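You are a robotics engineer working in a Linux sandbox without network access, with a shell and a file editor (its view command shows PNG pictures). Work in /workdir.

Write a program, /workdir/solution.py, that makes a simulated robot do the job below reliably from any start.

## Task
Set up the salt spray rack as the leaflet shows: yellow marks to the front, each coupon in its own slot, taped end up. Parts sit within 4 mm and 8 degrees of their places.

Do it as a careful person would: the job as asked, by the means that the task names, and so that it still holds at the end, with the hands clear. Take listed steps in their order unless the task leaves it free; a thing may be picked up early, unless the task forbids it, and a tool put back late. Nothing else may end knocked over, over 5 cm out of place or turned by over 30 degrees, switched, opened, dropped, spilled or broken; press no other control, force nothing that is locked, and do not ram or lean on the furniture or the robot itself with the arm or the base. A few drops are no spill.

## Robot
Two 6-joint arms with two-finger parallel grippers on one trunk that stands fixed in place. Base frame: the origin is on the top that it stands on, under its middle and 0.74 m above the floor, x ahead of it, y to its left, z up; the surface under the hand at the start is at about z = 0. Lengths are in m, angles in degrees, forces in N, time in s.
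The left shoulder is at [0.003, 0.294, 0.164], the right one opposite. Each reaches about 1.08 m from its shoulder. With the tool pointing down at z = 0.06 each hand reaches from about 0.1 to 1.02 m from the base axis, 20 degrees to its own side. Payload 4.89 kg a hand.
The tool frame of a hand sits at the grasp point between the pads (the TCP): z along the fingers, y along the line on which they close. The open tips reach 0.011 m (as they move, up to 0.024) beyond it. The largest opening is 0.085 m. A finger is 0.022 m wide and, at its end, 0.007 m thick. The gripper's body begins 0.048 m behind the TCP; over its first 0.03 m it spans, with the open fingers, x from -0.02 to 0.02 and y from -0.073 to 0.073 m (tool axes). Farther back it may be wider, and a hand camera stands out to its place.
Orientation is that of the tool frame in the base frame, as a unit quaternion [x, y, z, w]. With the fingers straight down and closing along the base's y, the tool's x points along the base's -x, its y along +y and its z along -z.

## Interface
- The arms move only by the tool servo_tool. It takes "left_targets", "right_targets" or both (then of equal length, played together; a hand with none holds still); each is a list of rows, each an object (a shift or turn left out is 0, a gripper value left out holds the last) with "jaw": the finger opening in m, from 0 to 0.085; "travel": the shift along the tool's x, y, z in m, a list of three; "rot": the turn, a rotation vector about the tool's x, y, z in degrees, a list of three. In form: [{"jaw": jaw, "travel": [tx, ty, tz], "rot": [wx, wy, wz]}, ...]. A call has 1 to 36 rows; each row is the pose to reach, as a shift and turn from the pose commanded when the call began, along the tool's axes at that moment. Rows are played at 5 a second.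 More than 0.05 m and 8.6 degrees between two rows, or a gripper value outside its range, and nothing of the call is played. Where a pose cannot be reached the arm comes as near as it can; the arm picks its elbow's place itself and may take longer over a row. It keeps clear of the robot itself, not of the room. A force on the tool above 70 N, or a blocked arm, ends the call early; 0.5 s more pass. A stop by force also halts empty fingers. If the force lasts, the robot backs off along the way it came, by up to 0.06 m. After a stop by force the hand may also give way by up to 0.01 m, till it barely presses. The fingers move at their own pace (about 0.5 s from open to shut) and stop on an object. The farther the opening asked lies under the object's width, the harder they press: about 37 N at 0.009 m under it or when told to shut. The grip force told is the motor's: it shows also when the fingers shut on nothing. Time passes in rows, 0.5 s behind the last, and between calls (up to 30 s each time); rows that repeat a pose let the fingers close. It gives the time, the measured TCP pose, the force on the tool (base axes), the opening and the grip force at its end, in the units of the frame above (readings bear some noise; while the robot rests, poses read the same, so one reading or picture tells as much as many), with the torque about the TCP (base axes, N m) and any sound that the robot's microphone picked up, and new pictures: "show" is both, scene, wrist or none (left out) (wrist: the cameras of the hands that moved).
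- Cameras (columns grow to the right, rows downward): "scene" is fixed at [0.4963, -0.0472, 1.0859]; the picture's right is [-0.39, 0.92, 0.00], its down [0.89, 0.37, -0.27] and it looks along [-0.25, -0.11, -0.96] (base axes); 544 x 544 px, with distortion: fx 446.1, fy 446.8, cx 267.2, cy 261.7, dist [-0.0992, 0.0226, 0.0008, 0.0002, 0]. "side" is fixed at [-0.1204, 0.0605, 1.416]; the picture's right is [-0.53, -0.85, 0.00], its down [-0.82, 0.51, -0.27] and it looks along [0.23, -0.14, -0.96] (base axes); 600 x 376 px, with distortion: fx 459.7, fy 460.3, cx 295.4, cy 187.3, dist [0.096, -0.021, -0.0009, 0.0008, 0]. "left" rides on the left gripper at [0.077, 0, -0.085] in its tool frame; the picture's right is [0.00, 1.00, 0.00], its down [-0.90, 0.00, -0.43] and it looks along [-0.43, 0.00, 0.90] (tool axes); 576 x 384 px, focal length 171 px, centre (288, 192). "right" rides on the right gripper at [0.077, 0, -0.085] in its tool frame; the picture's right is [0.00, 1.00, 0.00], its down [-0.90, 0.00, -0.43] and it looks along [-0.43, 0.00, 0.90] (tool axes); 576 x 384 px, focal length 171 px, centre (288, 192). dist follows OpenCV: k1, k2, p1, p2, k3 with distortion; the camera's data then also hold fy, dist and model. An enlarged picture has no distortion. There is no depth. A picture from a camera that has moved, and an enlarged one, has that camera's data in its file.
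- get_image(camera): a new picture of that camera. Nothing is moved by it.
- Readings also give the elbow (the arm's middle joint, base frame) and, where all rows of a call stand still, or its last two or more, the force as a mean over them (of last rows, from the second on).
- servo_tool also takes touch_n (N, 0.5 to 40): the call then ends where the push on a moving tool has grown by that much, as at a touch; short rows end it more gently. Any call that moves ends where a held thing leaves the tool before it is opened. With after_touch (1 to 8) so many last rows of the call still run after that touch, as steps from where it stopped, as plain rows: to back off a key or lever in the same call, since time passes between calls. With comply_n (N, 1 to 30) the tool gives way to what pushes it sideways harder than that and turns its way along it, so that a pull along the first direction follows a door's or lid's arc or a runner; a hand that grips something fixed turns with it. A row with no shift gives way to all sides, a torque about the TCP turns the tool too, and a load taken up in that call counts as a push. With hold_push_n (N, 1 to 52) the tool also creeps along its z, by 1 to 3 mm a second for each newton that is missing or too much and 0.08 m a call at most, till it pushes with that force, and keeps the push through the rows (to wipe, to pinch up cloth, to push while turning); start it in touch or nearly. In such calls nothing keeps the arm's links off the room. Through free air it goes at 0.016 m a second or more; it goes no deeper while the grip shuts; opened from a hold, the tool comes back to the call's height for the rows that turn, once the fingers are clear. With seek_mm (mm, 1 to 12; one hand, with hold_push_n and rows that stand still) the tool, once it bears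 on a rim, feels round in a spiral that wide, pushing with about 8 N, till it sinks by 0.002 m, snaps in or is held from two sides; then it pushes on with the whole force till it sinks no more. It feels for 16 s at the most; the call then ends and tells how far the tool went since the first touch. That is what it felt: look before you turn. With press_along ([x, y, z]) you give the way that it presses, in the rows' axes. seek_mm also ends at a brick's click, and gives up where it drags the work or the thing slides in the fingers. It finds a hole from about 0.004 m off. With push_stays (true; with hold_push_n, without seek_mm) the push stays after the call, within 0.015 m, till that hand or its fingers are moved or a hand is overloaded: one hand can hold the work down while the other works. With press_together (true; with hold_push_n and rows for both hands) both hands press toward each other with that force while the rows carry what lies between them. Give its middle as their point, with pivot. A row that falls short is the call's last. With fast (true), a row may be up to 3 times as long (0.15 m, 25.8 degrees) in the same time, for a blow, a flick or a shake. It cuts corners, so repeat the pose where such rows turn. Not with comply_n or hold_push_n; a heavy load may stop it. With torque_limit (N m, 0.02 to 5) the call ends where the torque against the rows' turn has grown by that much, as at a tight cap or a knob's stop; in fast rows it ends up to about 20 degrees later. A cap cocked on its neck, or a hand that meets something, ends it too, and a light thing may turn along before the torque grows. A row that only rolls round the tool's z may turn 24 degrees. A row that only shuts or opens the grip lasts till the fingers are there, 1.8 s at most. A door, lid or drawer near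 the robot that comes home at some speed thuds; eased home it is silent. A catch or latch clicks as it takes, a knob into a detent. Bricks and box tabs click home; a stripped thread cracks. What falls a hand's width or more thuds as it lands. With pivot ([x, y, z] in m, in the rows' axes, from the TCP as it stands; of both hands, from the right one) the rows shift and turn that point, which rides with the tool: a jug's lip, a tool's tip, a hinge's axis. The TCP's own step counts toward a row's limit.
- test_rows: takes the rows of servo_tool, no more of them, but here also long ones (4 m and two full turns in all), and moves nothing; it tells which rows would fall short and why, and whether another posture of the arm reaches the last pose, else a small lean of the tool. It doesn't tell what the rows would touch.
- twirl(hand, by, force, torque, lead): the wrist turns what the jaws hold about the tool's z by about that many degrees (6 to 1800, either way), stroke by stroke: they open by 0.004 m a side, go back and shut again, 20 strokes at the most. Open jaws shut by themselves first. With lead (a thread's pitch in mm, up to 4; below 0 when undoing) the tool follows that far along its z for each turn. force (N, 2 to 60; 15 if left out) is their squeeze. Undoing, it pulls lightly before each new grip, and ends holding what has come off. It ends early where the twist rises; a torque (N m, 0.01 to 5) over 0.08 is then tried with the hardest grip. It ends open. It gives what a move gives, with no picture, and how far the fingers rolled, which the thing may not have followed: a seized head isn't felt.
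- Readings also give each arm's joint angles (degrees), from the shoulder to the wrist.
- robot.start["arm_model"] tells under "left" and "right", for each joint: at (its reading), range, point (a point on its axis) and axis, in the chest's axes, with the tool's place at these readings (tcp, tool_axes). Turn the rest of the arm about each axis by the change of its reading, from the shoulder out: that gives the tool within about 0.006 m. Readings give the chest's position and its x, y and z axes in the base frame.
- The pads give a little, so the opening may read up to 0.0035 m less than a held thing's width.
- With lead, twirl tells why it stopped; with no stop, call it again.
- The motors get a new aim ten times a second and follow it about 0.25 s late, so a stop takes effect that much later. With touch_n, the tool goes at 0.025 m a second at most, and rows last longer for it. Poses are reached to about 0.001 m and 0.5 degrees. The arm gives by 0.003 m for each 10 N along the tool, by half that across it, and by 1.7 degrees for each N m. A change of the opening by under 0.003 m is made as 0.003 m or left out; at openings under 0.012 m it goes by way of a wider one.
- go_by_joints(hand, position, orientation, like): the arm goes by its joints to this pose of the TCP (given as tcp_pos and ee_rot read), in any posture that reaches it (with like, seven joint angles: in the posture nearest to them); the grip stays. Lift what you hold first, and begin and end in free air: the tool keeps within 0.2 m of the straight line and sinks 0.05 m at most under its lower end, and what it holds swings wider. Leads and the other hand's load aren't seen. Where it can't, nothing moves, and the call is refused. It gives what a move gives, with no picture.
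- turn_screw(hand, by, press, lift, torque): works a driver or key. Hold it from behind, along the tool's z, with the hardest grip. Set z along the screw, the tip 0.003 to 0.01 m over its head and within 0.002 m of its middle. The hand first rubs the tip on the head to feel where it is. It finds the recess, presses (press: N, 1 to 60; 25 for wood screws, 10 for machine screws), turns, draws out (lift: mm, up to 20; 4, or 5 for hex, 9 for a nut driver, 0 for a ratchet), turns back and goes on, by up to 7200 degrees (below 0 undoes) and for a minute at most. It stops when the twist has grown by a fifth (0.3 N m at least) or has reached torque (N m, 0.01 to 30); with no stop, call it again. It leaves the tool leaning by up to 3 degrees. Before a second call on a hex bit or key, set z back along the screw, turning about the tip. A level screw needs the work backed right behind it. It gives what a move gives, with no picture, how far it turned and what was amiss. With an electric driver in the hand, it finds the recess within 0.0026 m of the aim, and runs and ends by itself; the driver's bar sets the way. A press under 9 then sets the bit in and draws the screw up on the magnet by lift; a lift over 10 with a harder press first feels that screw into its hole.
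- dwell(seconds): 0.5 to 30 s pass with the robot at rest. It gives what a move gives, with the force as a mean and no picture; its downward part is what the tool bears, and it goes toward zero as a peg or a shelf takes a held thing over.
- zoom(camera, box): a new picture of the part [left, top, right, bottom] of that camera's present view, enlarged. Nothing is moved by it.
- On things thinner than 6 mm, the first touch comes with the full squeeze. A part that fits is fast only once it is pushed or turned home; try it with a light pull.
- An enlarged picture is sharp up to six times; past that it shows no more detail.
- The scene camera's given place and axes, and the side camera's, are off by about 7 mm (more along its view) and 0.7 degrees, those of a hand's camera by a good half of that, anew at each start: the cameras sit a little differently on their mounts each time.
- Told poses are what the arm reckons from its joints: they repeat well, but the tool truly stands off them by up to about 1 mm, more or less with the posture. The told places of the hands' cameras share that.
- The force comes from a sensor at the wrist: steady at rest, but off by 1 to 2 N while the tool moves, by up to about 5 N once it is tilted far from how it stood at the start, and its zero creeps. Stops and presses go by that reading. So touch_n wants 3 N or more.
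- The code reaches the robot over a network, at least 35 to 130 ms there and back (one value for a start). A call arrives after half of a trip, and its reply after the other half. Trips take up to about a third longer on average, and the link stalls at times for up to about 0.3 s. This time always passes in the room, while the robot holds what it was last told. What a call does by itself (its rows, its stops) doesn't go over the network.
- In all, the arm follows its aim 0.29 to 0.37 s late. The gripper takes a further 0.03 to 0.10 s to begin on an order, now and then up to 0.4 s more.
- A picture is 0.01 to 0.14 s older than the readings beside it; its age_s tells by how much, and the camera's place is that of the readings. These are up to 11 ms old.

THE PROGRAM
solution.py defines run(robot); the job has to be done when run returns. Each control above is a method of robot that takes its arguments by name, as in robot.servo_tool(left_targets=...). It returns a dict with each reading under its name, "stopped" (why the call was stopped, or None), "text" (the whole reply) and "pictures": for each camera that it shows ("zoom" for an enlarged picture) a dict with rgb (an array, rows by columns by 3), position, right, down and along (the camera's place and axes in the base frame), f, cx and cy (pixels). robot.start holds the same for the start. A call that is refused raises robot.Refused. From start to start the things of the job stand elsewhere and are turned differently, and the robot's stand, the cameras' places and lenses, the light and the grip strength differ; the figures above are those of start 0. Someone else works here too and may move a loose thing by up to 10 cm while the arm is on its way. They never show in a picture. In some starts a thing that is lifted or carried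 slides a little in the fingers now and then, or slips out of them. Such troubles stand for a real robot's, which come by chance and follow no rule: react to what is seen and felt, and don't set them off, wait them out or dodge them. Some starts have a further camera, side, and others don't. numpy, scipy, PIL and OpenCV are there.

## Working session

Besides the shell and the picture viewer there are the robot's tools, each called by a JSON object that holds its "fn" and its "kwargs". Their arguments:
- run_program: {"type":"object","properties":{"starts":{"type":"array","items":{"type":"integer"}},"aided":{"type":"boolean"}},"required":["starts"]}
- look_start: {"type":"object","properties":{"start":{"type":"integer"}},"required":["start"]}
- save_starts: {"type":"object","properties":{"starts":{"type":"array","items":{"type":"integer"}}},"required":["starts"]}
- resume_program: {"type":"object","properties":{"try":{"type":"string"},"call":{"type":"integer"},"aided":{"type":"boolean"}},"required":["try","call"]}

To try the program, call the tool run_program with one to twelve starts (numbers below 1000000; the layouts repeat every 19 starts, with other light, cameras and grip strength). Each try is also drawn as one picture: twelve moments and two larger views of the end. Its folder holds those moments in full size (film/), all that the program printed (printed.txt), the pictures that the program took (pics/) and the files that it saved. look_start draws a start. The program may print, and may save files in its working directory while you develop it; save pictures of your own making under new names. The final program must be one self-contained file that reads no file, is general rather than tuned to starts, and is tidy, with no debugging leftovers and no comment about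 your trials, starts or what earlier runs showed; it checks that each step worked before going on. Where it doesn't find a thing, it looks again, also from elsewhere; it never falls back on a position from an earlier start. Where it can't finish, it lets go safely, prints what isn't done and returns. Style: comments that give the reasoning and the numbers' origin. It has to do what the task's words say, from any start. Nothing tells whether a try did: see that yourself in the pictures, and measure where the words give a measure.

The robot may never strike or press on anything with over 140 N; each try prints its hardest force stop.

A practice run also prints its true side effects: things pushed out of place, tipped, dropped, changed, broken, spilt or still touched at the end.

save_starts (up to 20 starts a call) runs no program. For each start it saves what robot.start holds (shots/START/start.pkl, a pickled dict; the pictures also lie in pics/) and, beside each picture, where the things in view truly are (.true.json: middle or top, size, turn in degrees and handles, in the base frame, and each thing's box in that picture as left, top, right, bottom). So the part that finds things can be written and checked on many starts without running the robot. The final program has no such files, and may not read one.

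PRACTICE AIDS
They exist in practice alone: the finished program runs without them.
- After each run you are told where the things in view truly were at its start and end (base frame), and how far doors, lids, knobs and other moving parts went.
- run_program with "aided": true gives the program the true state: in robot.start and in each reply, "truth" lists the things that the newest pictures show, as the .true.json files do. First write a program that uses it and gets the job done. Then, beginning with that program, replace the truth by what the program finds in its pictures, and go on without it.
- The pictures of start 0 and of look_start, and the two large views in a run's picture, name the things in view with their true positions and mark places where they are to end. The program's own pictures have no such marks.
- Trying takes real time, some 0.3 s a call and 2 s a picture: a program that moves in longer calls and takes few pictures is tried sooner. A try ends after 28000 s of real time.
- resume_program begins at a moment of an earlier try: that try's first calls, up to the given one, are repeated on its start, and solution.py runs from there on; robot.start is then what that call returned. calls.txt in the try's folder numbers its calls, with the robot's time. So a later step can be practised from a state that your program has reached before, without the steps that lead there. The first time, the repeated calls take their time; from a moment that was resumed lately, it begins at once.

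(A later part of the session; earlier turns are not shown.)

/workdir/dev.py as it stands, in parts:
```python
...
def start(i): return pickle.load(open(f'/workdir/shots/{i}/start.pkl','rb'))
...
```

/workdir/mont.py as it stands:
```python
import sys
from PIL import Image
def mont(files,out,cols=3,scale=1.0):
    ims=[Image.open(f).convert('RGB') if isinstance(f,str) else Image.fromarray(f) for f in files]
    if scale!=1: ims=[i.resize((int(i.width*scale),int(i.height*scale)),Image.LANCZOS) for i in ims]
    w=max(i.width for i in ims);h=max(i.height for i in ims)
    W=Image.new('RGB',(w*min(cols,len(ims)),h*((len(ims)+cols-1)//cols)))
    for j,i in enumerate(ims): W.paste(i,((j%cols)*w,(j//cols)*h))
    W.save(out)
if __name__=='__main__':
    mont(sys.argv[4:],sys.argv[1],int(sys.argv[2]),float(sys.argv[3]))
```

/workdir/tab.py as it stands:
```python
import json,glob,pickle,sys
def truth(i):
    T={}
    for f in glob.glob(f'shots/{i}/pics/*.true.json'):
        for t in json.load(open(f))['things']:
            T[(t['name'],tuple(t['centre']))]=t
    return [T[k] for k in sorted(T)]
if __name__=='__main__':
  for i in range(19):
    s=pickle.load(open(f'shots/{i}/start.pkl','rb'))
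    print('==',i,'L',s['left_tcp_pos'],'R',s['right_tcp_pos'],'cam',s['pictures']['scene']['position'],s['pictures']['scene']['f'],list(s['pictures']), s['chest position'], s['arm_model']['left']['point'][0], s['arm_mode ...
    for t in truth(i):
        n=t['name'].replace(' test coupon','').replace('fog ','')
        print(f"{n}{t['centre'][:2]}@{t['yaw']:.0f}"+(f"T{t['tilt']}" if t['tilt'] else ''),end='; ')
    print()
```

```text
391.0    in in hand [ 0.7 -0.3 -0.7] tilt 0 0 yaw 133.0 -16 jaw 0.0319 22.8 [ 0.  -0.4  3.5]
393.8   placed [125.    0.2  56. ] 0 224.0
393.8 transfer collector left 2.33 tool z [-0.22 -0.14 -0.97] [-0.25  0.07 -0.97]
393.8 park right [ 30.  -40.   90.   50.   90.   38.2] 4.800546765659774e-10
417.0   grip 0.0319 23.1 [-1.9 -0.7  0.7]
417.0    grip in hand [-0.3 -0.2 -1.1] tilt 0 0 yaw 93.0 -148 jaw 0.0319 23.1 [-1.9 -0.7  0.7]
420.1    lift in hand [ 0.1 -0.3  0.4] tilt 0 0 yaw 93.0 -148 jaw 0.0319 23.4 [-1.9 -0.6 -0.7]
423.9    over in hand [ 0.8  0.2 -0.9] tilt 0 0 yaw 50.0 164 jaw 0.0315 22.5 [-1.8 -1.1 -0.3]
428.2    pre in hand [-0.3  0.2 -0.6] tilt 1 0 yaw 50.0 164 jaw 0.0315 22.9 [-1.9 -0.9 -0.2]
435.0   insert None [-0.2  0.   0.3] [-0.9  0.3  4.6]
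435.0    in in hand [ 0.2 -0.1  0.2] tilt 0 0 yaw 50.0 164 jaw 0.0315 22.8 [-2.7 -0.8  4.3]
438.3   placed [-125.    -0.2   56. ] 0 141.0
438.3 transfer funnel left 1.27 tool z [-0.  0. -1.] [-0.  0. -1.]
455.5   grip 0.0555 22.7 [ 0.  -1.   2.3]
455.5    grip in hand [0.4 0.4 0.6] tilt 0 0 yaw 100.0 160 jaw 0.0555 22.7 [ 0.  -1.   2.3]
458.4    lift in hand [0.  0.3 0.5] tilt 0 0 yaw 101.0 160 jaw 0.0555 22.7 [-0.6 -0.7 -1. ]
460.4    over in hand [0.  0.3 0.7] tilt 0 0 yaw 89.0 149 jaw 0.0555 22.7 [-0.6 -1.  -0.5]
464.3    pre in hand [-0.2  0.6  0.5] tilt 0 0 yaw 89.0 149 jaw 0.0555 23.1 [-0.6 -0.8 -0.6]
472.5   insert stopped in row 17 (left hand): the force on the tool changed [ 0.5  0.4 -2. ] [0.2 0.2 1. ]
472.5    in in hand [-0.3  0.6  1. ] tilt 0 0 yaw 90.0 149 jaw 0.0555 22.8 [-0.5 -0.4  0.7]
475.3   placed [-124.    -0.2  103. ] 0 181.0
475.3 transfer funnel right 1.59 tool z [ 0. -0. -1.] [ 0. -0. -1.]
493.8   grip 0.0551 23.1 [-0.4 -0.2  1.2]
493.8    grip in hand [ 0.7 -0.4  0.6] tilt 1 0 yaw 169.0 -40 jaw 0.0551 23.1 [-0.4 -0.2  1.2]
496.6    lift in hand [-0.3 -0.3  0.9] tilt 1 0 yaw 169.0 -40 jaw 0.0551 22.2 [ 0.2  0.  -0.2]
499.4    over in hand [0.  0.2 0.2] tilt 1 0 yaw -167.0 -16 jaw 0.0551 22.5 [ 0.3 -0.3 -0.1]
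503.3    pre in hand [ 0.  -0.9  0.8] tilt 1 0 yaw -167.0 -16 jaw 0.0551 22.7 [-0.3 -0.1 -0.3]
511.5   insert None [-0.4  0.3 -1.7] [-0.2 -0.3  7.5]
511.5    in in hand [-0.5 -0.3  0.7] tilt 0 0 yaw -167.0 -16 jaw 0.0551 22.5 [ 0.3 -0.6  7.6]
514.7   placed [125.    1.2 103. ] 0 -76.0

start 13: the program ran to its end; ended at 437 s after 330 calls; force stops 0; side effects: none; picture: runs/006_start13/film.png
truly, at the start (base frame, m): salt rack base middle [0.193, 0.06, 0.017], turned -88.0 degrees; brass test coupon middle [0.359, 0.449, 0.042], turned -111.0 degrees; black test coupon middle [0.325, 0.55, 0.042], turned -111.0 degrees; red test coupon middle [0.329, 0.373, 0.042], turned -111.0 degrees; green test coupon middle [0.266, 0.397, 0.042], turned -111.0 degrees; nickel test coupon middle [0.388, 0.526, 0.042], turned -111.0 degrees; purple test coupon middle [0.295, 0.474, 0.042], turned -111.0 degrees; slotted comb middle [0.361, 0.247, 0.013], turned -40.0 degrees; fog collector middle [0.204, -0.33, 0.038], turned -42.0 degrees; fog funnel middle [0.34, -0.01, 0.036], turned -175.0 degrees; slotted comb middle [0.135, -0.187, 0.013], turned -2.0 degrees; fog collector middle [0.303, -0.178, 0.038], turned 106.0 degrees; fog funnel middle [0.489, -0.184, 0.036], turned -78.0 degrees; leaflet middle [0.585, 0.195, 0.133], turned -101.0 degrees; funnel rest middle [0.41, -0.16, 0.017], turned -90.0 degrees; coupon stand middle [0.327, 0.461, 0.01], turned -111.0 degrees
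truly, at the end (base frame, m): salt rack base middle [0.193, 0.06, 0.017], turned -88.0 degrees; brass test coupon middle [0.173, 0.103, 0.058], turned -88.0 degrees; black test coupon middle [0.203, 0.105, 0.058], turned 92.0 degrees; red test coupon middle [0.233, 0.106, 0.058], turned -88.0 degrees; green test coupon middle [0.266, 0.397, 0.042], turned -111.0 degrees; nickel test coupon middle [0.388, 0.526, 0.042], turned -111.0 degrees; purple test coupon middle [0.295, 0.474, 0.042], turned -111.0 degrees; slotted comb middle [0.193, 0.104, 0.031], turned -88.0 degrees; fog collector middle [0.189, 0.185, 0.056], turned 2.0 degrees; fog funnel middle [0.198, -0.065, 0.103], turned 167.0 degrees; slotted comb middle [0.194, -0.001, 0.038], turned -82.0 degrees; fog collector middle [0.197, -0.065, 0.056], turned 107.0 degrees; fog funnel middle [0.188, 0.185, 0.103], turned -34.0 degrees; coupon stand middle [0.327, 0.462, 0.01], turned -111.0 degrees; leaflet middle [0.585, 0.195, 0.133], turned -101.0 degrees; funnel rest middle [0.41, -0.16, 0.017], turned -90.0 degrees
aw 0.032 32.7 [-0.6 -0.9  0.7]
296.2    pre in hand [ 0.6 -0.2  0.5] tilt 0 0 yaw 108.0 -13 jaw 0.032 32.9 [-1.2  0.1  0.5]
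303.4   insert None [-0.1 -0.3 -0.2] [-0.4  0.2  6.8]
303.4    in in hand [0.6 0.2 0.7] tilt 0 0 yaw 107.0 -13 jaw 0.032 32.9 [-1.2  0.   7.3]
307.0   placed [125.1  -0.4  56. ] 0 195.0
307.0 transfer collector left 1.89 tool z [ 0. -0. -1.] [ 0.  0. -1.]
307.0 park right [15.   0.  50.  50.  90.  45.5] 0.01491443732746705
327.6   grip 0.0308 32.9 [ 0.2 -0.2  0.4]
327.6    grip in hand [ 0.1  0.2 -0.3] tilt 0 0 yaw -42.0 -27 jaw 0.0308 32.9 [ 0.2 -0.2  0.4]
330.7    lift in hand [0.4 1.  0.7] tilt 0 0 yaw -42.0 -27 jaw 0.0308 33.1 [ 0.  -0.1  0.3]
334.8    over in hand [0.8 0.3 0.2] tilt 0 0 yaw 2.0 17 jaw 0.0308 32.3 [-0.4 -1.   1.1]
339.7    pre in hand [ 0.2 -0.1  0.4] tilt 1 0 yaw 2.0 17 jaw 0.0308 32.9 [-1.2 -0.2  0.7]
347.2   insert stopped in row 12 (left hand): the force on the tool changed [-0.7  0.2 -0.4] [0.  0.4 2.1]
347.2    in in hand [ 0.7 -0.2 -0.1] tilt 0 0 yaw 2.0 17 jaw 0.0308 32.9 [-0.4 -0.1  2.1]
350.3   placed [-125.1    0.4   56. ] 0 90.0
350.3 transfer funnel left 1.32 tool z [ 0.  0. -1.] [ 0. -0. -1.]
369.3   grip 0.0544 31.2 [-0.8  0.6  1.7]
369.3    grip in hand [-0.4  0.2  0.2] tilt 0 0 yaw -175.0 5 jaw 0.0544 31.2 [-0.8  0.6  1.7]
372.4    lift in hand [-0.4  0.4  0.4] tilt 0 0 yaw -174.0 5 jaw 0.0544 31.4 [ 0.3 -0.4 -0.6]
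374.7    over in hand [-0.7  0.8 -0.1] tilt 0 0 yaw 167.0 -13 jaw 0.0544 31.6 [ 0.1 -0.4  1.3]
379.0    pre in hand [-0.1  0.  -0.2] tilt 0 0 yaw 167.0 -13 jaw 0.0544 32.0 [-1.4 -0.3  0.6]
387.5   insert None [-0.2 -0.3 -1.4] [-1.4  1.5  7.4]
387.5    in in hand [-0.4  0.6  0.4] tilt 0 0 yaw 167.0 -13 jaw 0.0544 31.1 [-1.7  1.2  8.5]
391.0   placed [125.1   0.6 103. ] 0 255.0
391.0 transfer funnel right 1.62 tool z [ 0. -0. -1.] [ 0.  0. -1.]
391.0 park left [ 60.  -20.   70.   50.   90.   45.7] 0.0
414.0   grip 0.0556 32.9 [0.  0.  0.5]
414.0    grip in hand [0.3 0.1 0.2] tilt 0 0 yaw -79.0 -33 jaw 0.0556 32.9 [0.  0.  0.5]
417.1    lift in hand [0.  0.1 0.5] tilt 0 0 yaw -78.0 -33 jaw 0.0556 32.9 [ 0.8 -0.3 -0.4]
420.8    over in hand [ 0.4  0.4 -0.3] tilt 0 0 yaw -34.0 17 jaw 0.0544 31.7 [ 0.7 -0.4  0.2]
425.1    pre in hand [ 0.1 -0.3  0.4] tilt 0 0 yaw -34.0 17 jaw 0.0544 31.5 [-0.3  0.4 -0.1]
433.5   insert None [-0.1 -0.2 -1.1] [-0.2 -1.1  7.3]
433.5    in in hand [-0.3  0.1  0.1] tilt 0 0 yaw -34.0 17 jaw 0.0544 30.8 [-0.2 -0.8  7.1]
437.0   placed [-125.1   -0.6  103. ] 0 54.0

start 15: the program ran to its end; ended at 526 s after 392 calls; force stops 0; side effects: none; picture: runs/006_start15/film.png
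truly, at the start (base frame, m): salt rack base middle [0.133, 0.004, 0.017], turned -93.0 degrees; brass test coupon middle [0.336, 0.356, 0.042], turned -84.0 degrees; black test coupon middle [0.26, 0.431, 0.042], turned -84.0 degrees; red test coupon middle [0.344, 0.275, 0.042], turned -84.0 degrees; green test coupon middle [0.277, 0.268, 0.042], turned -84.0 degrees; nickel test coupon middle [0.328, 0.438, 0.042], turned -84.0 degrees; purple test coupon middle [0.268, 0.349, 0.042], turned -84.0 degrees; slotted comb middle [0.398, -0.046, 0.013], turned -69.0 degrees; fog collector middle [0.188, -0.485, 0.038], turned 33.0 degrees; fog funnel middle [0.304, -0.186, 0.036], turned 155.0 degrees; slotted comb middle [0.218, -0.332, 0.013], turned 110.0 degrees; fog collector middle [0.58, -0.268, 0.038], turned 95.0 degrees; fog funnel middle [0.448, -0.163, 0.036], turned 167.0 degrees; leaflet middle [0.612, -0.02, 0.133], turned -88.0 degrees; funnel rest middle [0.41, -0.31, 0.017], turned -90.0 degrees; coupon stand middle [0.302, 0.353, 0.01], turned -84.0 degrees
truly, at the end (base frame, m): salt rack base middle [0.133, 0.004, 0.017], turned -93.0 degrees; brass test coupon middle [0.116, 0.049, 0.058], turned -93.0 degrees; black test coupon middle [0.146, 0.048, 0.058], turned -93.0 degrees; red test coupon middle [0.176, 0.046, 0.058], turned -93.0 degrees; green test coupon middle [0.111, -0.04, 0.058], turned -93.0 degrees; nickel test coupon middle [0.141, -0.041, 0.058], turned -93.0 degrees; purple test coupon middle [0.171, -0.042, 0.058], turned -93.0 degrees; slotted comb middle [0.13, -0.04, 0.031], turned -93.0 degrees; fog collector middle [0.127, -0.121, 0.056], turned -33.0 degrees; fog funnel middle [0.126, -0.121, 0.103], turned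 -162.0 degrees; slotted comb middle [0.136, 0.048, 0.031], turned -93.0 degrees; fog collector middle [0.337, -0.016, 0.016], turned 72.0 degrees; fog funnel middle [0.448, -0.163, 0.036], turned 167.0 degrees; funnel rest middle [0.41, -0.31, 0.017], turned -90.0 degrees
e in hand [-0.7  0.3  0. ] tilt 20 20 yaw -93.0 87 jaw 0.0501 34.8 [ 0.2  0.8 -0.4]
392.2   insert None [ 0.1 -0.4  0.3] [ 1.6 -1.4  5.6]
392.2    in in hand [ 0.4  0.5 -0.2] tilt 20 20 yaw -93.0 87 jaw 0.0501 34.8 [ 1.7 -0.6  5.1]
395.6   placed [-44.  -19.3  58. ] 23 0.0
395.6 transfer collector right 1.68 tool z [ 0. -0. -1.] [ 0. -0. -1.]
418.9   grip 0.032 35.3 [-0.1  0.1  0.9]
418.9    grip in hand [ 0.6 -0.   0.2] tilt 0 0 yaw 95.0 -85 jaw 0.032 35.3 [-0.1  0.1  0.9]
422.0    lift in hand [ 0.8 -0.2  0.9] tilt 1 0 yaw 94.0 -85 jaw 0.032 34.7 [ 0.5  0.6 -0.5]
427.0 travel stopped in row 20 (right hand): the held thing left the tool; the commanded pose is now the measured one (np.float64(0.20364197740200665), np.float64(14.155708475628323)) 3 stopped in row 20 (right hand): the held thing left the tool; the commanded pose is now the measured one [0.3321 0.0714 0.2156] {}
427.0 DROPPED? travel
429.6 DROP {'name': 'fog collector', 'centre': [0.337, -0.016, 0.016], 'size': [0.032, 0.032, 0.075], 'yaw': 72.0, 'tilt': 90, 'foot_top_z': [-0.007, 0.039]} tool [0.3322 0.0713 0.2156]
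445.6 transfer collector right 2.76 tool z [-0.48 -0.15 -0.87] [-0.33  0.37 -0.87]
464.7   grip 0.0308 34.4 [-0.4  1.4  1. ]
464.7    grip in hand [ 0.4 -0.2  0.1] tilt 0 0 yaw 34.0 18 jaw 0.0308 34.4 [-0.4  1.4  1. ]
467.8    lift in hand [ 0.5 -0.4  0.2] tilt 0 0 yaw 33.0 18 jaw 0.0308 34.6 [ 0.2  0.7 -0.3]
471.3    over in hand [ 0.1 -0.3  0.7] tilt 0 0 yaw -33.0 -48 jaw 0.0308 35.1 [0.4 1.1 0.3]
474.8    pre in hand [-0.2 -0.5  0.7] tilt 0 0 yaw -33.0 -48 jaw 0.0308 34.7 [0.6 1.1 0.3]
482.5   insert stopped in row 12 (right hand): the force on the tool change [ 0.4  0.2 -0.2] [-0.6 -0.6  1.2]
482.5    in in hand [-0.8 -0.  -0.5] tilt 0 0 yaw -33.0 -48 jaw 0.0308 34.5 [-0.4  1.1  1.5]
485.6   placed [125.1   0.6  56. ] 0 60.0
485.6 transfer funnel right 1.37 tool z [ 0. -0. -1.] [ 0. -0. -1.]
503.8   grip 0.056 34.3 [0.1 0.8 1.6]
503.8    grip in hand [ 0.7  0.3 -0.4] tilt 0 1 yaw 155.0 -40 jaw 0.056 34.3 [0.1 0.8 1.6]
507.1    lift in hand [ 0.5  0.3 -0.2] tilt 0 0 yaw 154.0 -40 jaw 0.056 34.8 [-0.1 -0.2  0.4]
509.6    over in hand [-0.   0.2 -1. ] tilt 0 0 yaw -162.0 -3 jaw 0.0553 34.7 [ 0.3 -0.3  0.7]
513.8    pre in hand [ 0.4  0.1 -1.1] tilt 0 0 yaw -162.0 -3 jaw 0.0553 34.4 [ 0.  -0.1  0.2]
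522.2   insert None [-0.1 -0.1 -0.3] [0.  0.1 7.2]
522.2    in in hand [ 0.7  0.  -0.7] tilt 0 0 yaw -162.0 -3 jaw 0.0553 34.6 [0.4 0.1 7.3]
525.7   placed [125.2  -0.4 103. ] 0 -69.0

start 18: the program ran to its end; ended at 536 s after 428 calls; force stops 0; side effects: none; picture: runs/006_start18/film.png
truly, at the start (base frame, m): salt rack base middle [0.311, 0.083, 0.017], turned -91.0 degrees; brass test coupon middle [0.333, 0.449, 0.042], turned -65.0 degrees; black test coupon middle [0.236, 0.495, 0.042], turned -65.0 degrees; red test coupon middle [0.368, 0.375, 0.042], turned -65.0 degrees; green test coupon middle [0.306, 0.346, 0.042], turned -65.0 degrees; nickel test coupon middle [0.298, 0.524, 0.042], turned -65.0 degrees; purple test coupon middle [0.271, 0.421, 0.042], turned -65.0 degrees; slotted comb middle [0.131, 0.065, 0.013], turned 59.0 degrees; fog collector middle [0.256, -0.357, 0.038], turned 111.0 degrees; fog funnel middle [0.548, -0.259, 0.036], turned 30.0 degrees; slotted comb middle [0.174, -0.147, 0.013], turned -125.0 degrees; fog collector middle [0.324, -0.317, 0.038], turned 65.0 degrees; fog funnel middle [0.47, -0.083, 0.036], turned 173.0 degrees; funnel rest middle [0.41, -0.21, 0.017], turned -90.0 degrees; leaflet middle [0.58, 0.202, 0.133], turned -104.0 degrees; coupon stand middle [0.302, 0.435, 0.01], turned -65.0 degrees
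truly, at the end (base frame, m): salt rack base middle [0.311, 0.083, 0.017], turned -91.0 degrees; brass test coupon middle [0.292, 0.128, 0.058], turned -91.0 degrees; black test coupon middle [0.322, 0.127, 0.058], turned 89.0 degrees; red test coupon middle [0.352, 0.126, 0.058], turned -91.0 degrees; green test coupon middle [0.291, 0.04, 0.058], turned -91.0 degrees; nickel test coupon middle [0.321, 0.04, 0.058], turned -91.0 degrees; purple test coupon middle [0.351, 0.039, 0.058], turned -91.0 degrees; slotted comb middle [0.312, 0.128, 0.031], turned -91.0 degrees; fog collector middle [0.313, 0.208, 0.056], turned 163.0 degrees; fog funnel middle [0.313, 0.209, 0.103], turned 89.0 degrees; slotted comb middle [0.311, 0.039, 0.031], turned -91.0 degrees; fog collector middle [0.309, -0.041, 0.056], turned 104.0 degrees; fog funnel middle [0.309, -0.041, 0.103], turned -166.0 degrees; leaflet middle [0.58, 0.202, 0.133], turned -104.0 degrees; coupon stand middle [0.302, 0.435, 0.01], turned -65.0 degrees
 -0.1] tilt 0 0 yaw 104.0 -1 jaw 0.0309 36.2 [-0.3 -0.8  0.2]
404.6   insert None [-0.1  0.1 -0.2] [-1.3 -0.2  5.1]
404.6    in in hand [-0.1 -0.2  0.7] tilt 0 0 yaw 104.0 -1 jaw 0.0309 37.4 [-2.1 -0.8  5.6]
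407.9   placed [124.    0.2  56. ] 0 195.0
407.9 transfer collector left 2.0 tool z [ 0. -0. -1.] [ 0.  0. -1.]
407.9 park right [45.   0.  50.  50.  90.  40.4] 0.010959830549122494
431.2   grip 0.032 36.7 [ 0.  -0.6  2.3]
431.2    grip in hand [ 0.5 -0.4 -0. ] tilt 0 0 yaw 111.0 -39 jaw 0.032 36.7 [ 0.  -0.6  2.3]
434.1    lift in hand [-0.   0.5  0.8] tilt 1 0 yaw 111.0 -39 jaw 0.032 37.6 [-0.5 -0.7 -0.7]
438.2    over in hand [1.  0.2 0.9] tilt 0 0 yaw 163.0 14 jaw 0.032 36.1 [ 0.5 -1.2 -0.6]
442.8    pre in hand [0.5 0.8 1.3] tilt 0 0 yaw 163.0 14 jaw 0.032 36.1 [ 0.5 -0.5 -0.1]
449.9   insert stopped in row 11 (left hand): the force on the tool changed [-0.1 -0.2 -0.7] [-0.2  0.5  1.2]
449.9    in in hand [0.5 0.4 0.2] tilt 0 0 yaw 163.0 14 jaw 0.032 36.9 [ 0.  -0.1  1. ]
452.7   placed [-125.    -0.2   56. ] 0 254.0
452.7 transfer funnel right 1.38 tool z [ 0. -0. -1.] [ 0. -0. -1.]
471.9   grip 0.0558 36.6 [-1.  -0.8  3. ]
471.9    grip in hand [0.3 0.2 0.5] tilt 1 0 yaw 173.0 -22 jaw 0.0558 36.6 [-1.  -0.8  3. ]
474.7    lift in hand [-0.2  0.3  0.4] tilt 1 0 yaw 173.0 -22 jaw 0.0558 36.6 [-0.3 -0.7  0. ]
477.1    over in hand [-0.5  0.8  0.6] tilt 0 0 yaw -166.0 -1 jaw 0.0558 36.7 [-0.4 -0.6  0.9]
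481.1    pre in hand [-0.3  0.7  0.7] tilt 0 0 yaw -166.0 -1 jaw 0.0558 36.3 [-0.9 -0.5  0.3]
489.4   insert stopped in row 17 (right hand): the force on the tool change [-0.7  0.3 -1.6] [-0.3 -0.5  0.5]
489.4    in in hand [-0.6  0.6  0.6] tilt 0 0 yaw -166.0 -1 jaw 0.0558 36.4 [-1.1 -1.   1. ]
492.2   placed [124.    0.2 103. ] 0 -75.0
492.2 transfer funnel right 1.58 tool z [ 0. -0. -1.] [ 0.  0. -1.]
492.2 park left [ 15. -40.  90.  50.  90.  30.] 0.0
513.0   grip 0.0558 35.8 [-0.7 -0.4  1.6]
513.0    grip in hand [-0.1  0.5 -0.1] tilt 1 0 yaw 30.0 -30 jaw 0.0558 35.8 [-0.7 -0.4  1.6]
516.3    lift in hand [-0.8  0.7 -0.1] tilt 0 0 yaw 30.0 -30 jaw 0.0558 36.4 [-0.4 -0.8 -0.5]
520.7    over in hand [-0.7  1.  -0. ] tilt 1 0 yaw 89.0 29 jaw 0.0558 36.0 [-0.6 -0.6  0.4]
524.6    pre in hand [-0.5  1.1  0.4] tilt 0 0 yaw 89.0 29 jaw 0.0558 36.7 [-0.1 -0.4  0.7]
532.7   insert None [-0.1 -0.  -1.2] [-1.2 -1.4  6.7]
532.7    in in hand [-0.1  1.   0.2] tilt 1 0 yaw 89.0 29 jaw 0.0558 36.0 [-1.4 -2.2  7. ]
536.0   placed [-126.    -0.2  103. ] 0 180.0

start 22: the program ran to its end; ended at 537 s after 428 calls; force stops 0; side effects: none; picture: runs/006_start22/film.png
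truly, at the start (base frame, m): salt rack base middle [0.282, 0.061, 0.017], turned -86.0 degrees; brass test coupon middle [0.304, 0.381, 0.042], turned -93.0 degrees; black test coupon middle [0.241, 0.467, 0.042], turned -93.0 degrees; red test coupon middle [0.3, 0.3, 0.042], turned -93.0 degrees; green test coupon middle [0.232, 0.303, 0.042], turned -93.0 degrees; nickel test coupon middle [0.309, 0.463, 0.042], turned -93.0 degrees; purple test coupon middle [0.236, 0.385, 0.042], turned -93.0 degrees; slotted comb middle [0.422, -0.117, 0.013], turned -2.0 degrees; fog collector middle [0.247, -0.185, 0.038], turned -85.0 degrees; fog funnel middle [0.184, -0.26, 0.036], turned 3.0 degrees; slotted comb middle [0.4, -0.425, 0.013], turned 68.0 degrees; fog collector middle [0.298, -0.148, 0.038], turned 175.0 degrees; fog funnel middle [0.427, 0.094, 0.036], turned 2.0 degrees; leaflet middle [0.595, 0.068, 0.133], turned -90.0 degrees; coupon stand middle [0.27, 0.383, 0.01], turned -93.0 degrees; funnel rest middle [0.41, -0.26, 0.017], turned -90.0 degrees
truly, at the end (base frame, m): salt rack base middle [0.282, 0.061, 0.017], turned -86.0 degrees; brass test coupon middle [0.26, 0.103, 0.058], turned -86.0 degrees; black test coupon middle [0.29, 0.106, 0.058], turned 94.0 degrees; red test coupon middle [0.32, 0.107, 0.058], turned -86.0 degrees; green test coupon middle [0.265, 0.016, 0.058], turned -86.0 degrees; nickel test coupon middle [0.295, 0.018, 0.058], turned -86.0 degrees; purple test coupon middle [0.325, 0.02, 0.058], turned -86.0 degrees; slotted comb middle [0.285, 0.017, 0.031], turned -86.0 degrees; fog collector middle [0.274, 0.186, 0.056], turned -55.0 degrees; fog funnel middle [0.291, -0.063, 0.103], turned 19.0 degrees; slotted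 comb middle [0.279, 0.105, 0.031], turned -86.0 degrees; fog collector middle [0.29, -0.064, 0.056], turned -176.0 degrees; fog funnel middle [0.274, 0.186, 0.103], turned 19.0 degrees; funnel rest middle [0.41, -0.26, 0.017], turned -90.0 degrees; leaflet middle [0.595, 0.068, 0.133], turned -90.0 degrees
76.0 169 jaw 0.0308 42.1 [0.  0.  0.2]
404.1   insert stopped in row 12 (right hand): the force on the tool change [-0.3  0.1 -0.6] [-0.9 -0.8  1. ]
404.1    in in hand [-0.4  0.3  0.1] tilt 0 0 yaw -176.0 169 jaw 0.0308 41.8 [-0.7 -0.6  0.9]
407.1   placed [125.3  -0.7  56. ] 0 -90.0
407.1 transfer collector right 1.6 tool z [-0.  0. -1.] [-0. -0. -1.]
407.1 park left [  45.   -20.    70.    50.    90.  -147.6] 0.0
425.2   grip 0.032 41.8 [ 0.3 -0.1  1.2]
425.2    grip in hand [-0.1  0.   0.3] tilt 0 0 yaw -85.0 155 jaw 0.032 41.8 [ 0.3 -0.1  1.2]
428.2    lift in hand [-0.6 -0.2  0.3] tilt 1 0 yaw -84.0 155 jaw 0.032 41.8 [ 0.1 -0.1 -0.5]
431.4    over in hand [ 0.5 -0.1  0.8] tilt 0 0 yaw -56.0 -176 jaw 0.032 41.8 [-0.1 -0.3 -0.2]
436.1    pre in hand [-0.1 -0.2  0.7] tilt 1 0 yaw -55.0 -176 jaw 0.032 41.8 [ 0.2 -0.1  0.1]
443.1   insert None [ 0.3 -0.1 -0.1] [ 0.1 -1.4  5.8]
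443.1    in in hand [ 0.3 -0.1 -0.4] tilt 1 0 yaw -55.0 -176 jaw 0.032 41.2 [ 0.2 -1.5  6.3]
446.4   placed [-125.3    0.7   56. ] 0 31.0
446.4 transfer funnel right 1.21 tool z [-0.  0. -1.] [-0. -0. -1.]
464.0   grip 0.0559 41.9 [0.1 0.2 0.9]
464.0    grip in hand [-0.1 -0.4  0.1] tilt 0 0 yaw 2.0 167 jaw 0.0559 41.9 [0.1 0.2 0.9]
466.9    lift in hand [-0.1  0.6  0.1] tilt 0 0 yaw 2.0 167 jaw 0.0559 42.1 [ 0.1  0.3 -0.3]
471.6    over in hand [-0.9  0.6  0.4] tilt 0 0 yaw 19.0 -176 jaw 0.0559 41.6 [ 0.3 -0.2  0.3]
475.7    pre in hand [-0.7  0.4 -0.2] tilt 1 1 yaw 19.0 -176 jaw 0.0559 42.1 [0.2 0.3 0.4]
482.6   insert None [ 0.7 -0.5 -1. ] [0.5 0.  6.7]
482.6    in in hand [-1.   0.1 -0. ] tilt 0 0 yaw 19.0 -176 jaw 0.0559 41.7 [0.4 0.2 7. ]
485.9   placed [-125.3    0.7  103. ] 0 105.0
485.9 transfer funnel left 1.47 tool z [-0.  0. -1.] [-0.  0. -1.]
485.9 park right [  45.     0.    50.    50.    90.  -125.5] 6.966845156330947e-10
517.6   grip 0.0557 41.8 [ 0.1 -0.2  0.1]
517.6    grip in hand [-0.4 -0.6 -0.1] tilt 0 0 yaw 3.0 138 jaw 0.0557 41.8 [ 0.1 -0.2  0.1]
520.8    lift in hand [-0.1 -0.1  0.3] tilt 1 0 yaw 3.0 138 jaw 0.0557 41.7 [ 0.3  0.  -0.4]
523.2    over in hand [-0.  -0.8  0.2] tilt 0 0 yaw 19.0 154 jaw 0.0557 41.9 [ 0.  -0.1  0.2]
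526.0    pre in hand [-0.4 -0.8 -0.7] tilt 0 0 yaw 19.0 154 jaw 0.0557 41.6 [0.  0.1 0.1]
534.4   insert stopped in row 17 (left hand): the force on the tool changed [-0.   0.5 -1. ] [-0.2  0.2  1.8]
534.4    in in hand [-0.1 -1.2 -0. ] tilt 0 0 yaw 19.0 154 jaw 0.0557 42.0 [-0.3  0.5  1.7]
537.3   placed [124.3   0.3 103. ] 0 105.0
```

```bash
cd /workdir && for d in runs/006_start*; do echo "== $d"; grep -B1 -E "SLID|DROP |MOVED|descent|NO PLAN|lift stopped|travel stopped|TROUBLE" $d/printed.txt | grep -v -E "^--|^stopped in|park|placed" | sed -e 's/the force on the tool changed by as much.*got//; s/the commanded pose is now the measured one//g; s/np.float64//g; s/: \[\[1.0.*//' | cut -c1-135 | head -16; done
```

```text
== runs/006_start0
297.1    lift in hand [-0.3 -0.1  7.3] tilt 0 0 yaw -54.0 -54 jaw 0.0499 36.6 [-0.1 -0.3 -1.3]
297.1 SLID
475.9    over in hand [-0.   0.1 -3.9] tilt 0 0 yaw -17.0 -43 jaw 0.0544 34.4 [ 0.2 -0.8  0.2]
475.9 SLID
== runs/006_start1
71.2    in in hand [0.7 0.4 0.9] tilt 1 0 yaw 165.0 165 jaw 0.0581 24.2 [ 0.2  0.3 -1.1]
74.3 MOVED comb [0.253 0.17  0.036] [0.252 0.17  0.031] 165.0 0
== runs/006_start10
203.8    in in hand [1.3 0.2 0.1] tilt 20 20 yaw 87.0 88 jaw 0.05 26.4 [0.5 0.2 0.9]
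206.9 MOVED purple [ 0.313 -0.004  0.08 ] [ 0.305 -0.003  0.058] 88.0 23
231.4    lift in hand [ 0.4  0.4 -0.7] tilt 1 0 yaw -121.0 -121 jaw 0.05 26.2 [ 0.8  0.2 -1.4]
236.1 travel stopped in row 19 (left hand): the held thing left the tool;  ((0.0866384141376845), (11.949988420819684)) 3 stopped in ro
236.1 DROPPED? travel
238.7 MOVED brass [0.394 0.381 0.042] [0.391 0.383 0.041] -121.0 5
238.7 DROP {'name': 'nickel test coupon', 'centre': [0.416, 0.307, 0.004], 'size': [0.05, 0.003, 0.075], 'yaw': 28.0, 'tilt': 88, 'foot
343.3    in in hand [ 0.  -0.9 -0.4] tilt 15 20 yaw -92.0 -92 jaw 0.05 26.5 [0.7 0.  0.5]
346.5 MOVED brass [0.254 0.085 0.081] [0.249 0.086 0.058] -92.0 23
414.4    grip in hand [ 0.2  0.3 -0.5] tilt 0 0 yaw -167.0 -32 jaw 0.0308 26.4 [ 0.9  0.1 -0.2]
417.4 lift stopped in row 5 (right hand): the held thing left the tool;  [ 0.4789 -0.2468  0.1771] 
417.4 DROPPED? lift
420.1 DROP {'name': 'fog collector', 'centre': [0.519, -0.184, 0.016], 'size': [0.032, 0.032, 0.075], 'yaw': 23.0, 'tilt': 90, 'foot_to
461.4    over in hand [0.1 0.2 3.5] tilt 0 0 yaw -92.0 -47 jaw 0.0308 27.1 [ 1.  -0.3 -0.4]
461.4 SLID
== runs/006_start11
76.2    in in hand [ 1.1  0.1 -0.3] tilt 0 0 yaw -91.0 -91 jaw 0.0581 22.3 [ 0.1 -0.2 -1.7]
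79.2 MOVED comb [ 0.266 -0.111  0.036] [ 0.267 -0.111  0.031] -91.0 0
145.7    lift in hand [-1.3  0.2 19.2] tilt 1 0 yaw -75.0 -75 jaw 0.0502 22.4 [-0.1 -0.4 -1.2]
145.7 SLID
278.8    in in hand [ 1.5 -0.2 -0.1] tilt 21 20 yaw -90.0 -91 jaw 0.0502 23.2 [ 1.5 -1.   0.9]
281.6 MOVED nickel [ 0.281 -0.111  0.079] [ 0.278 -0.111  0.058] -91.0 23
301.5    lift in hand [ 0.6 -0.1 19.2] tilt 2 0 yaw -74.0 -75 jaw 0.0502 23.1 [ 0.1 -0.1 -0.7]
301.5 SLID
340.0    lift in hand [ 0.3  0.6 18.3] tilt 1 0 yaw -75.0 -75 jaw 0.0502 23.2 [ 0.5 -0.5 -1. ]
340.0 SLID
== runs/006_start13
68.1    lift in hand [-0.  -1.1  0.5] tilt 0 0 yaw -2.0 -2 jaw 0.058 32.5 [-0.6 -0.5 -1.8]
71.1 travel stopped in row 13 (left hand): the held thing left the tool;  ((0.0014622261690708815), (0.5420766804574475)) 2 stopped in 
71.1 DROPPED? travel
73.7 DROP {'name': 'slotted comb', 'centre': [0.194, -0.001, 0.038], 'size': [0.058, 0.1, 0.026], 'yaw': -82.0, 'tilt': 0, 'foot_top_z'
== runs/006_start15
147.8    over in hand [-2.4  0.1  3.1] tilt 18 20 yaw -93.0 -93 jaw 0.0501 35.1 [0.5 0.5 0.6]
147.8 SLID
238.1    over in hand [1.8 0.3 3.5] tilt 18 20 yaw -93.0 87 jaw 0.0501 35.2 [-0.1  0.7 -0.6]
238.1 SLID
422.0    lift in hand [ 0.8 -0.2  0.9] tilt 1 0 yaw 94.0 -85 jaw 0.032 34.7 [ 0.5  0.6 -0.5]
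427.0 travel stopped in row 20 (right hand): the held thing left the tool;  ((0.20364197740200665), (14.155708475628323)) 3 stopped in 
427.0 DROPPED? travel
429.6 DROP {'name': 'fog collector', 'centre': [0.337, -0.016, 0.016], 'size': [0.032, 0.032, 0.075], 'yaw': 72.0, 'tilt': 90, 'foot_to
== runs/006_start18
74.2    in in hand [-0.7  0.3  0.5] tilt 0 0 yaw -91.0 -91 jaw 0.0581 37.2 [-2.2 -0.4 -0.6]
77.3 MOVED comb [0.311 0.039 0.036] [0.311 0.039 0.031] -91.0 0
97.1    lift in hand [-0.9  0.7  4.2] tilt 1 0 yaw 59.0 59 jaw 0.0581 37.1 [ 0.5 -0.5 -1.6]
97.1 SLID
103.4    over in hand [-0.4 -0.5  2.4] tilt 2 0 yaw -91.0 -91 jaw 0.0581 36.8 [ 0.5 -1.2 -1.2]
103.4 SLID
312.7    over in hand [-1.7 -0.   5.4] tilt 19 19 yaw -91.0 -91 jaw 0.05 36.7 [-0.5 -0.2 -0.9]
312.7 SLID
== runs/006_start22
62.6 DROPPED? pre
65.1 DROP {'name': 'slotted comb', 'centre': [0.284, 0.017, 0.031], 'size': [0.058, 0.1, 0.026], 'yaw': -86.0, 'tilt': 0, 'foot_top_z':
274.9    over in hand [ 1.2 -0.4  3.7] tilt 17 20 yaw 94.0 94 jaw 0.0499 41.7 [-0.3 -0.5 -0.6]
274.9 SLID
286.4   insert stopped in row 12 (left hand): the force on the tool changed [ 1.2 -1.  -4.2] [ 1.7  0.2 -1.3]
286.4 MOVED red [0.319 0.108 0.064] [0.322 0.108 0.064] -86.0 19
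366.5   insert None [-0.4  0.7  0.8] [ 1.7 -0.8  3.7]
366.5 MOVED black [0.292 0.107 0.062] [0.29  0.106 0.058] 94.0 23
366.5 MOVED red [0.322 0.108 0.064] [0.32  0.107 0.058] -86.0 23
366.5 MOVED comb [0.283 0.105 0.035] [0.279 0.105 0.031] -86.0 0
392.3    over in hand [ 0.  -0.1 -2.4] tilt 0 0 yaw -176.0 169 jaw 0.0308 41.5 [ 0.3 -0.2  0.3]
392.3 SLID
== runs/006_start4
489.2 MOVED funnel [ 0.033 -0.165  0.036] [ 0.122 -0.192  0.017] 86.0 68
505.4    grip in hand [  1.7 -10.4 -12. ] tilt 69 1 yaw 97.0 11 jaw 0.046 17.5 [-0.7  0.   1.2]
505.4 SLID
== runs/006_start5
230.0    over in hand [ 2.3 -0.1  5. ] tilt 16 20 yaw -90.0 90 jaw 0.0499 27.5 [ 0.  -1.  -0.9]
230.0 SLID
240.0    in in hand [-0.4 -0.  -0.1] tilt 16 20 yaw -90.0 90 jaw 0.0499 27.9 [ 0.1 -1.1  0.9]
243.0 MOVED black [0.28  0.052 0.081] [0.291 0.052 0.067] -90.0 43
375.5    lift in hand [-1.   0.1  3.8] tilt 1 0 yaw -130.0 110 jaw 0.0319 28.3 [-0.1 -0.5 -1. ]
375.5 SLID
== runs/006_start6
104.2    grip in hand [-1.   0.7 -0.3] tilt 0 0 yaw -164.0 -164 jaw 0.0581 31.9 [ 0.3 -0.8  0.9]
106.9 lift stopped in row 4 (left hand): the held thing left the tool;  [ 0.301  -0.3324  0.1378] 
106.9 DROPPED? lift
109.5 DROP {'name': 'slotted comb', 'centre': [0.303, -0.337, 0.013], 'size': [0.058, 0.1, 0.026], 'yaw': -163.0, 'tilt': 0, 'foot_top_
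162.3    over in hand [-0.9  0.2  3.2] tilt 19 20 yaw -145.0 -145 jaw 0.0502 32.0 [ 0.1  0.5 -1.1]
162.3 SLID
== runs/006_start7
107.8 DROPPED? pre
110.4 DROP {'name': 'slotted comb', 'centre': [0.253, -0.016, 0.038], 'size': [0.058, 0.1, 0.026], 'yaw': -177.0, 'tilt': 0, 'foot_top_
242.3    over in hand [0.7 0.1 3.2] tilt 19 20 yaw 1.0 1 jaw 0.05 27.7 [-1.1  1.   0. ]
242.3 SLID
283.9    grip in hand [ 0.7 -0.  -0.5] tilt 0 0 yaw -87.0 -87 jaw 0.0318 27.9 [0.2 0.8 1. ]
286.9 lift stopped in row 5 (left hand): the held thing left the tool;  [ 0.3147 -0.32    0.1782] 
286.9 DROPPED? lift
289.5 MOVED funnel [ 0.22  -0.313  0.036] [ 0.209 -0.311  0.017] 75.0 68
289.5 DROP {'name': 'fog collector', 'centre': [0.267, -0.308, 0.016], 'size': [0.032, 0.032, 0.075], 'yaw': -117.0, 'tilt': 90, 'foot_
376.1 descent stopped in row 7 (left hand):  [ 0.2089 -0.3108  0.0563] 
377.4 TROUBLE descent
377.4 transfer funnel left 1.43 tool z [-0. -0. -1.] [-0. -0. -1.]
380.4 MOVED funnel [ 0.209 -0.311  0.017] [ 0.21  -0.319  0.017] 74.0 69
380.4 transfer funnel left 1.44 tool z [-0. -0. -1.] [-0. -0. -1.]
391.8 descent stopped in row 7 (left hand):  [ 0.21   -0.3185  0.058 ] 
393.2 TROUBLE descent
```

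```bash
cd /workdir && cat >> dev.py <<'E'
def loadlog(d):
    L=pickle.load(open(f'/workdir/runs/{d}/log.pkl','rb'))
    return L
def rgb(l): return cv2.imdecode(l['pic']['jpg'],1)
E
python3 -c "
from dev import *
ims=[]
for d,n in(('006_start10',(0,1,3,4)),('006_start15',(0,)),('006_start13',(0,)),('006_start7',(0,3,4))):
    L=[l for l in loadlog(d) if l['tag'].startswith('fallen')]
    ims+=[rgb(L[i]) for i in n if i<len(L)]
L=loadlog('006_start11');ims+=[rgb(l) for l in L if l['tag'] in('lift:red','pre:nickel','placed:green')]
mont(ims,'v/a.png',3)
s=start(0)
print(s['arm_model']['right']['range'])
"
```

```text
[[-170.0, 170.0], [-95.0, 112.0], [0.0, 0.0], [2.0, 164.0], [-66.0, 273.0], [-170.0, 170.0], [-175.0, 175.0]]
```

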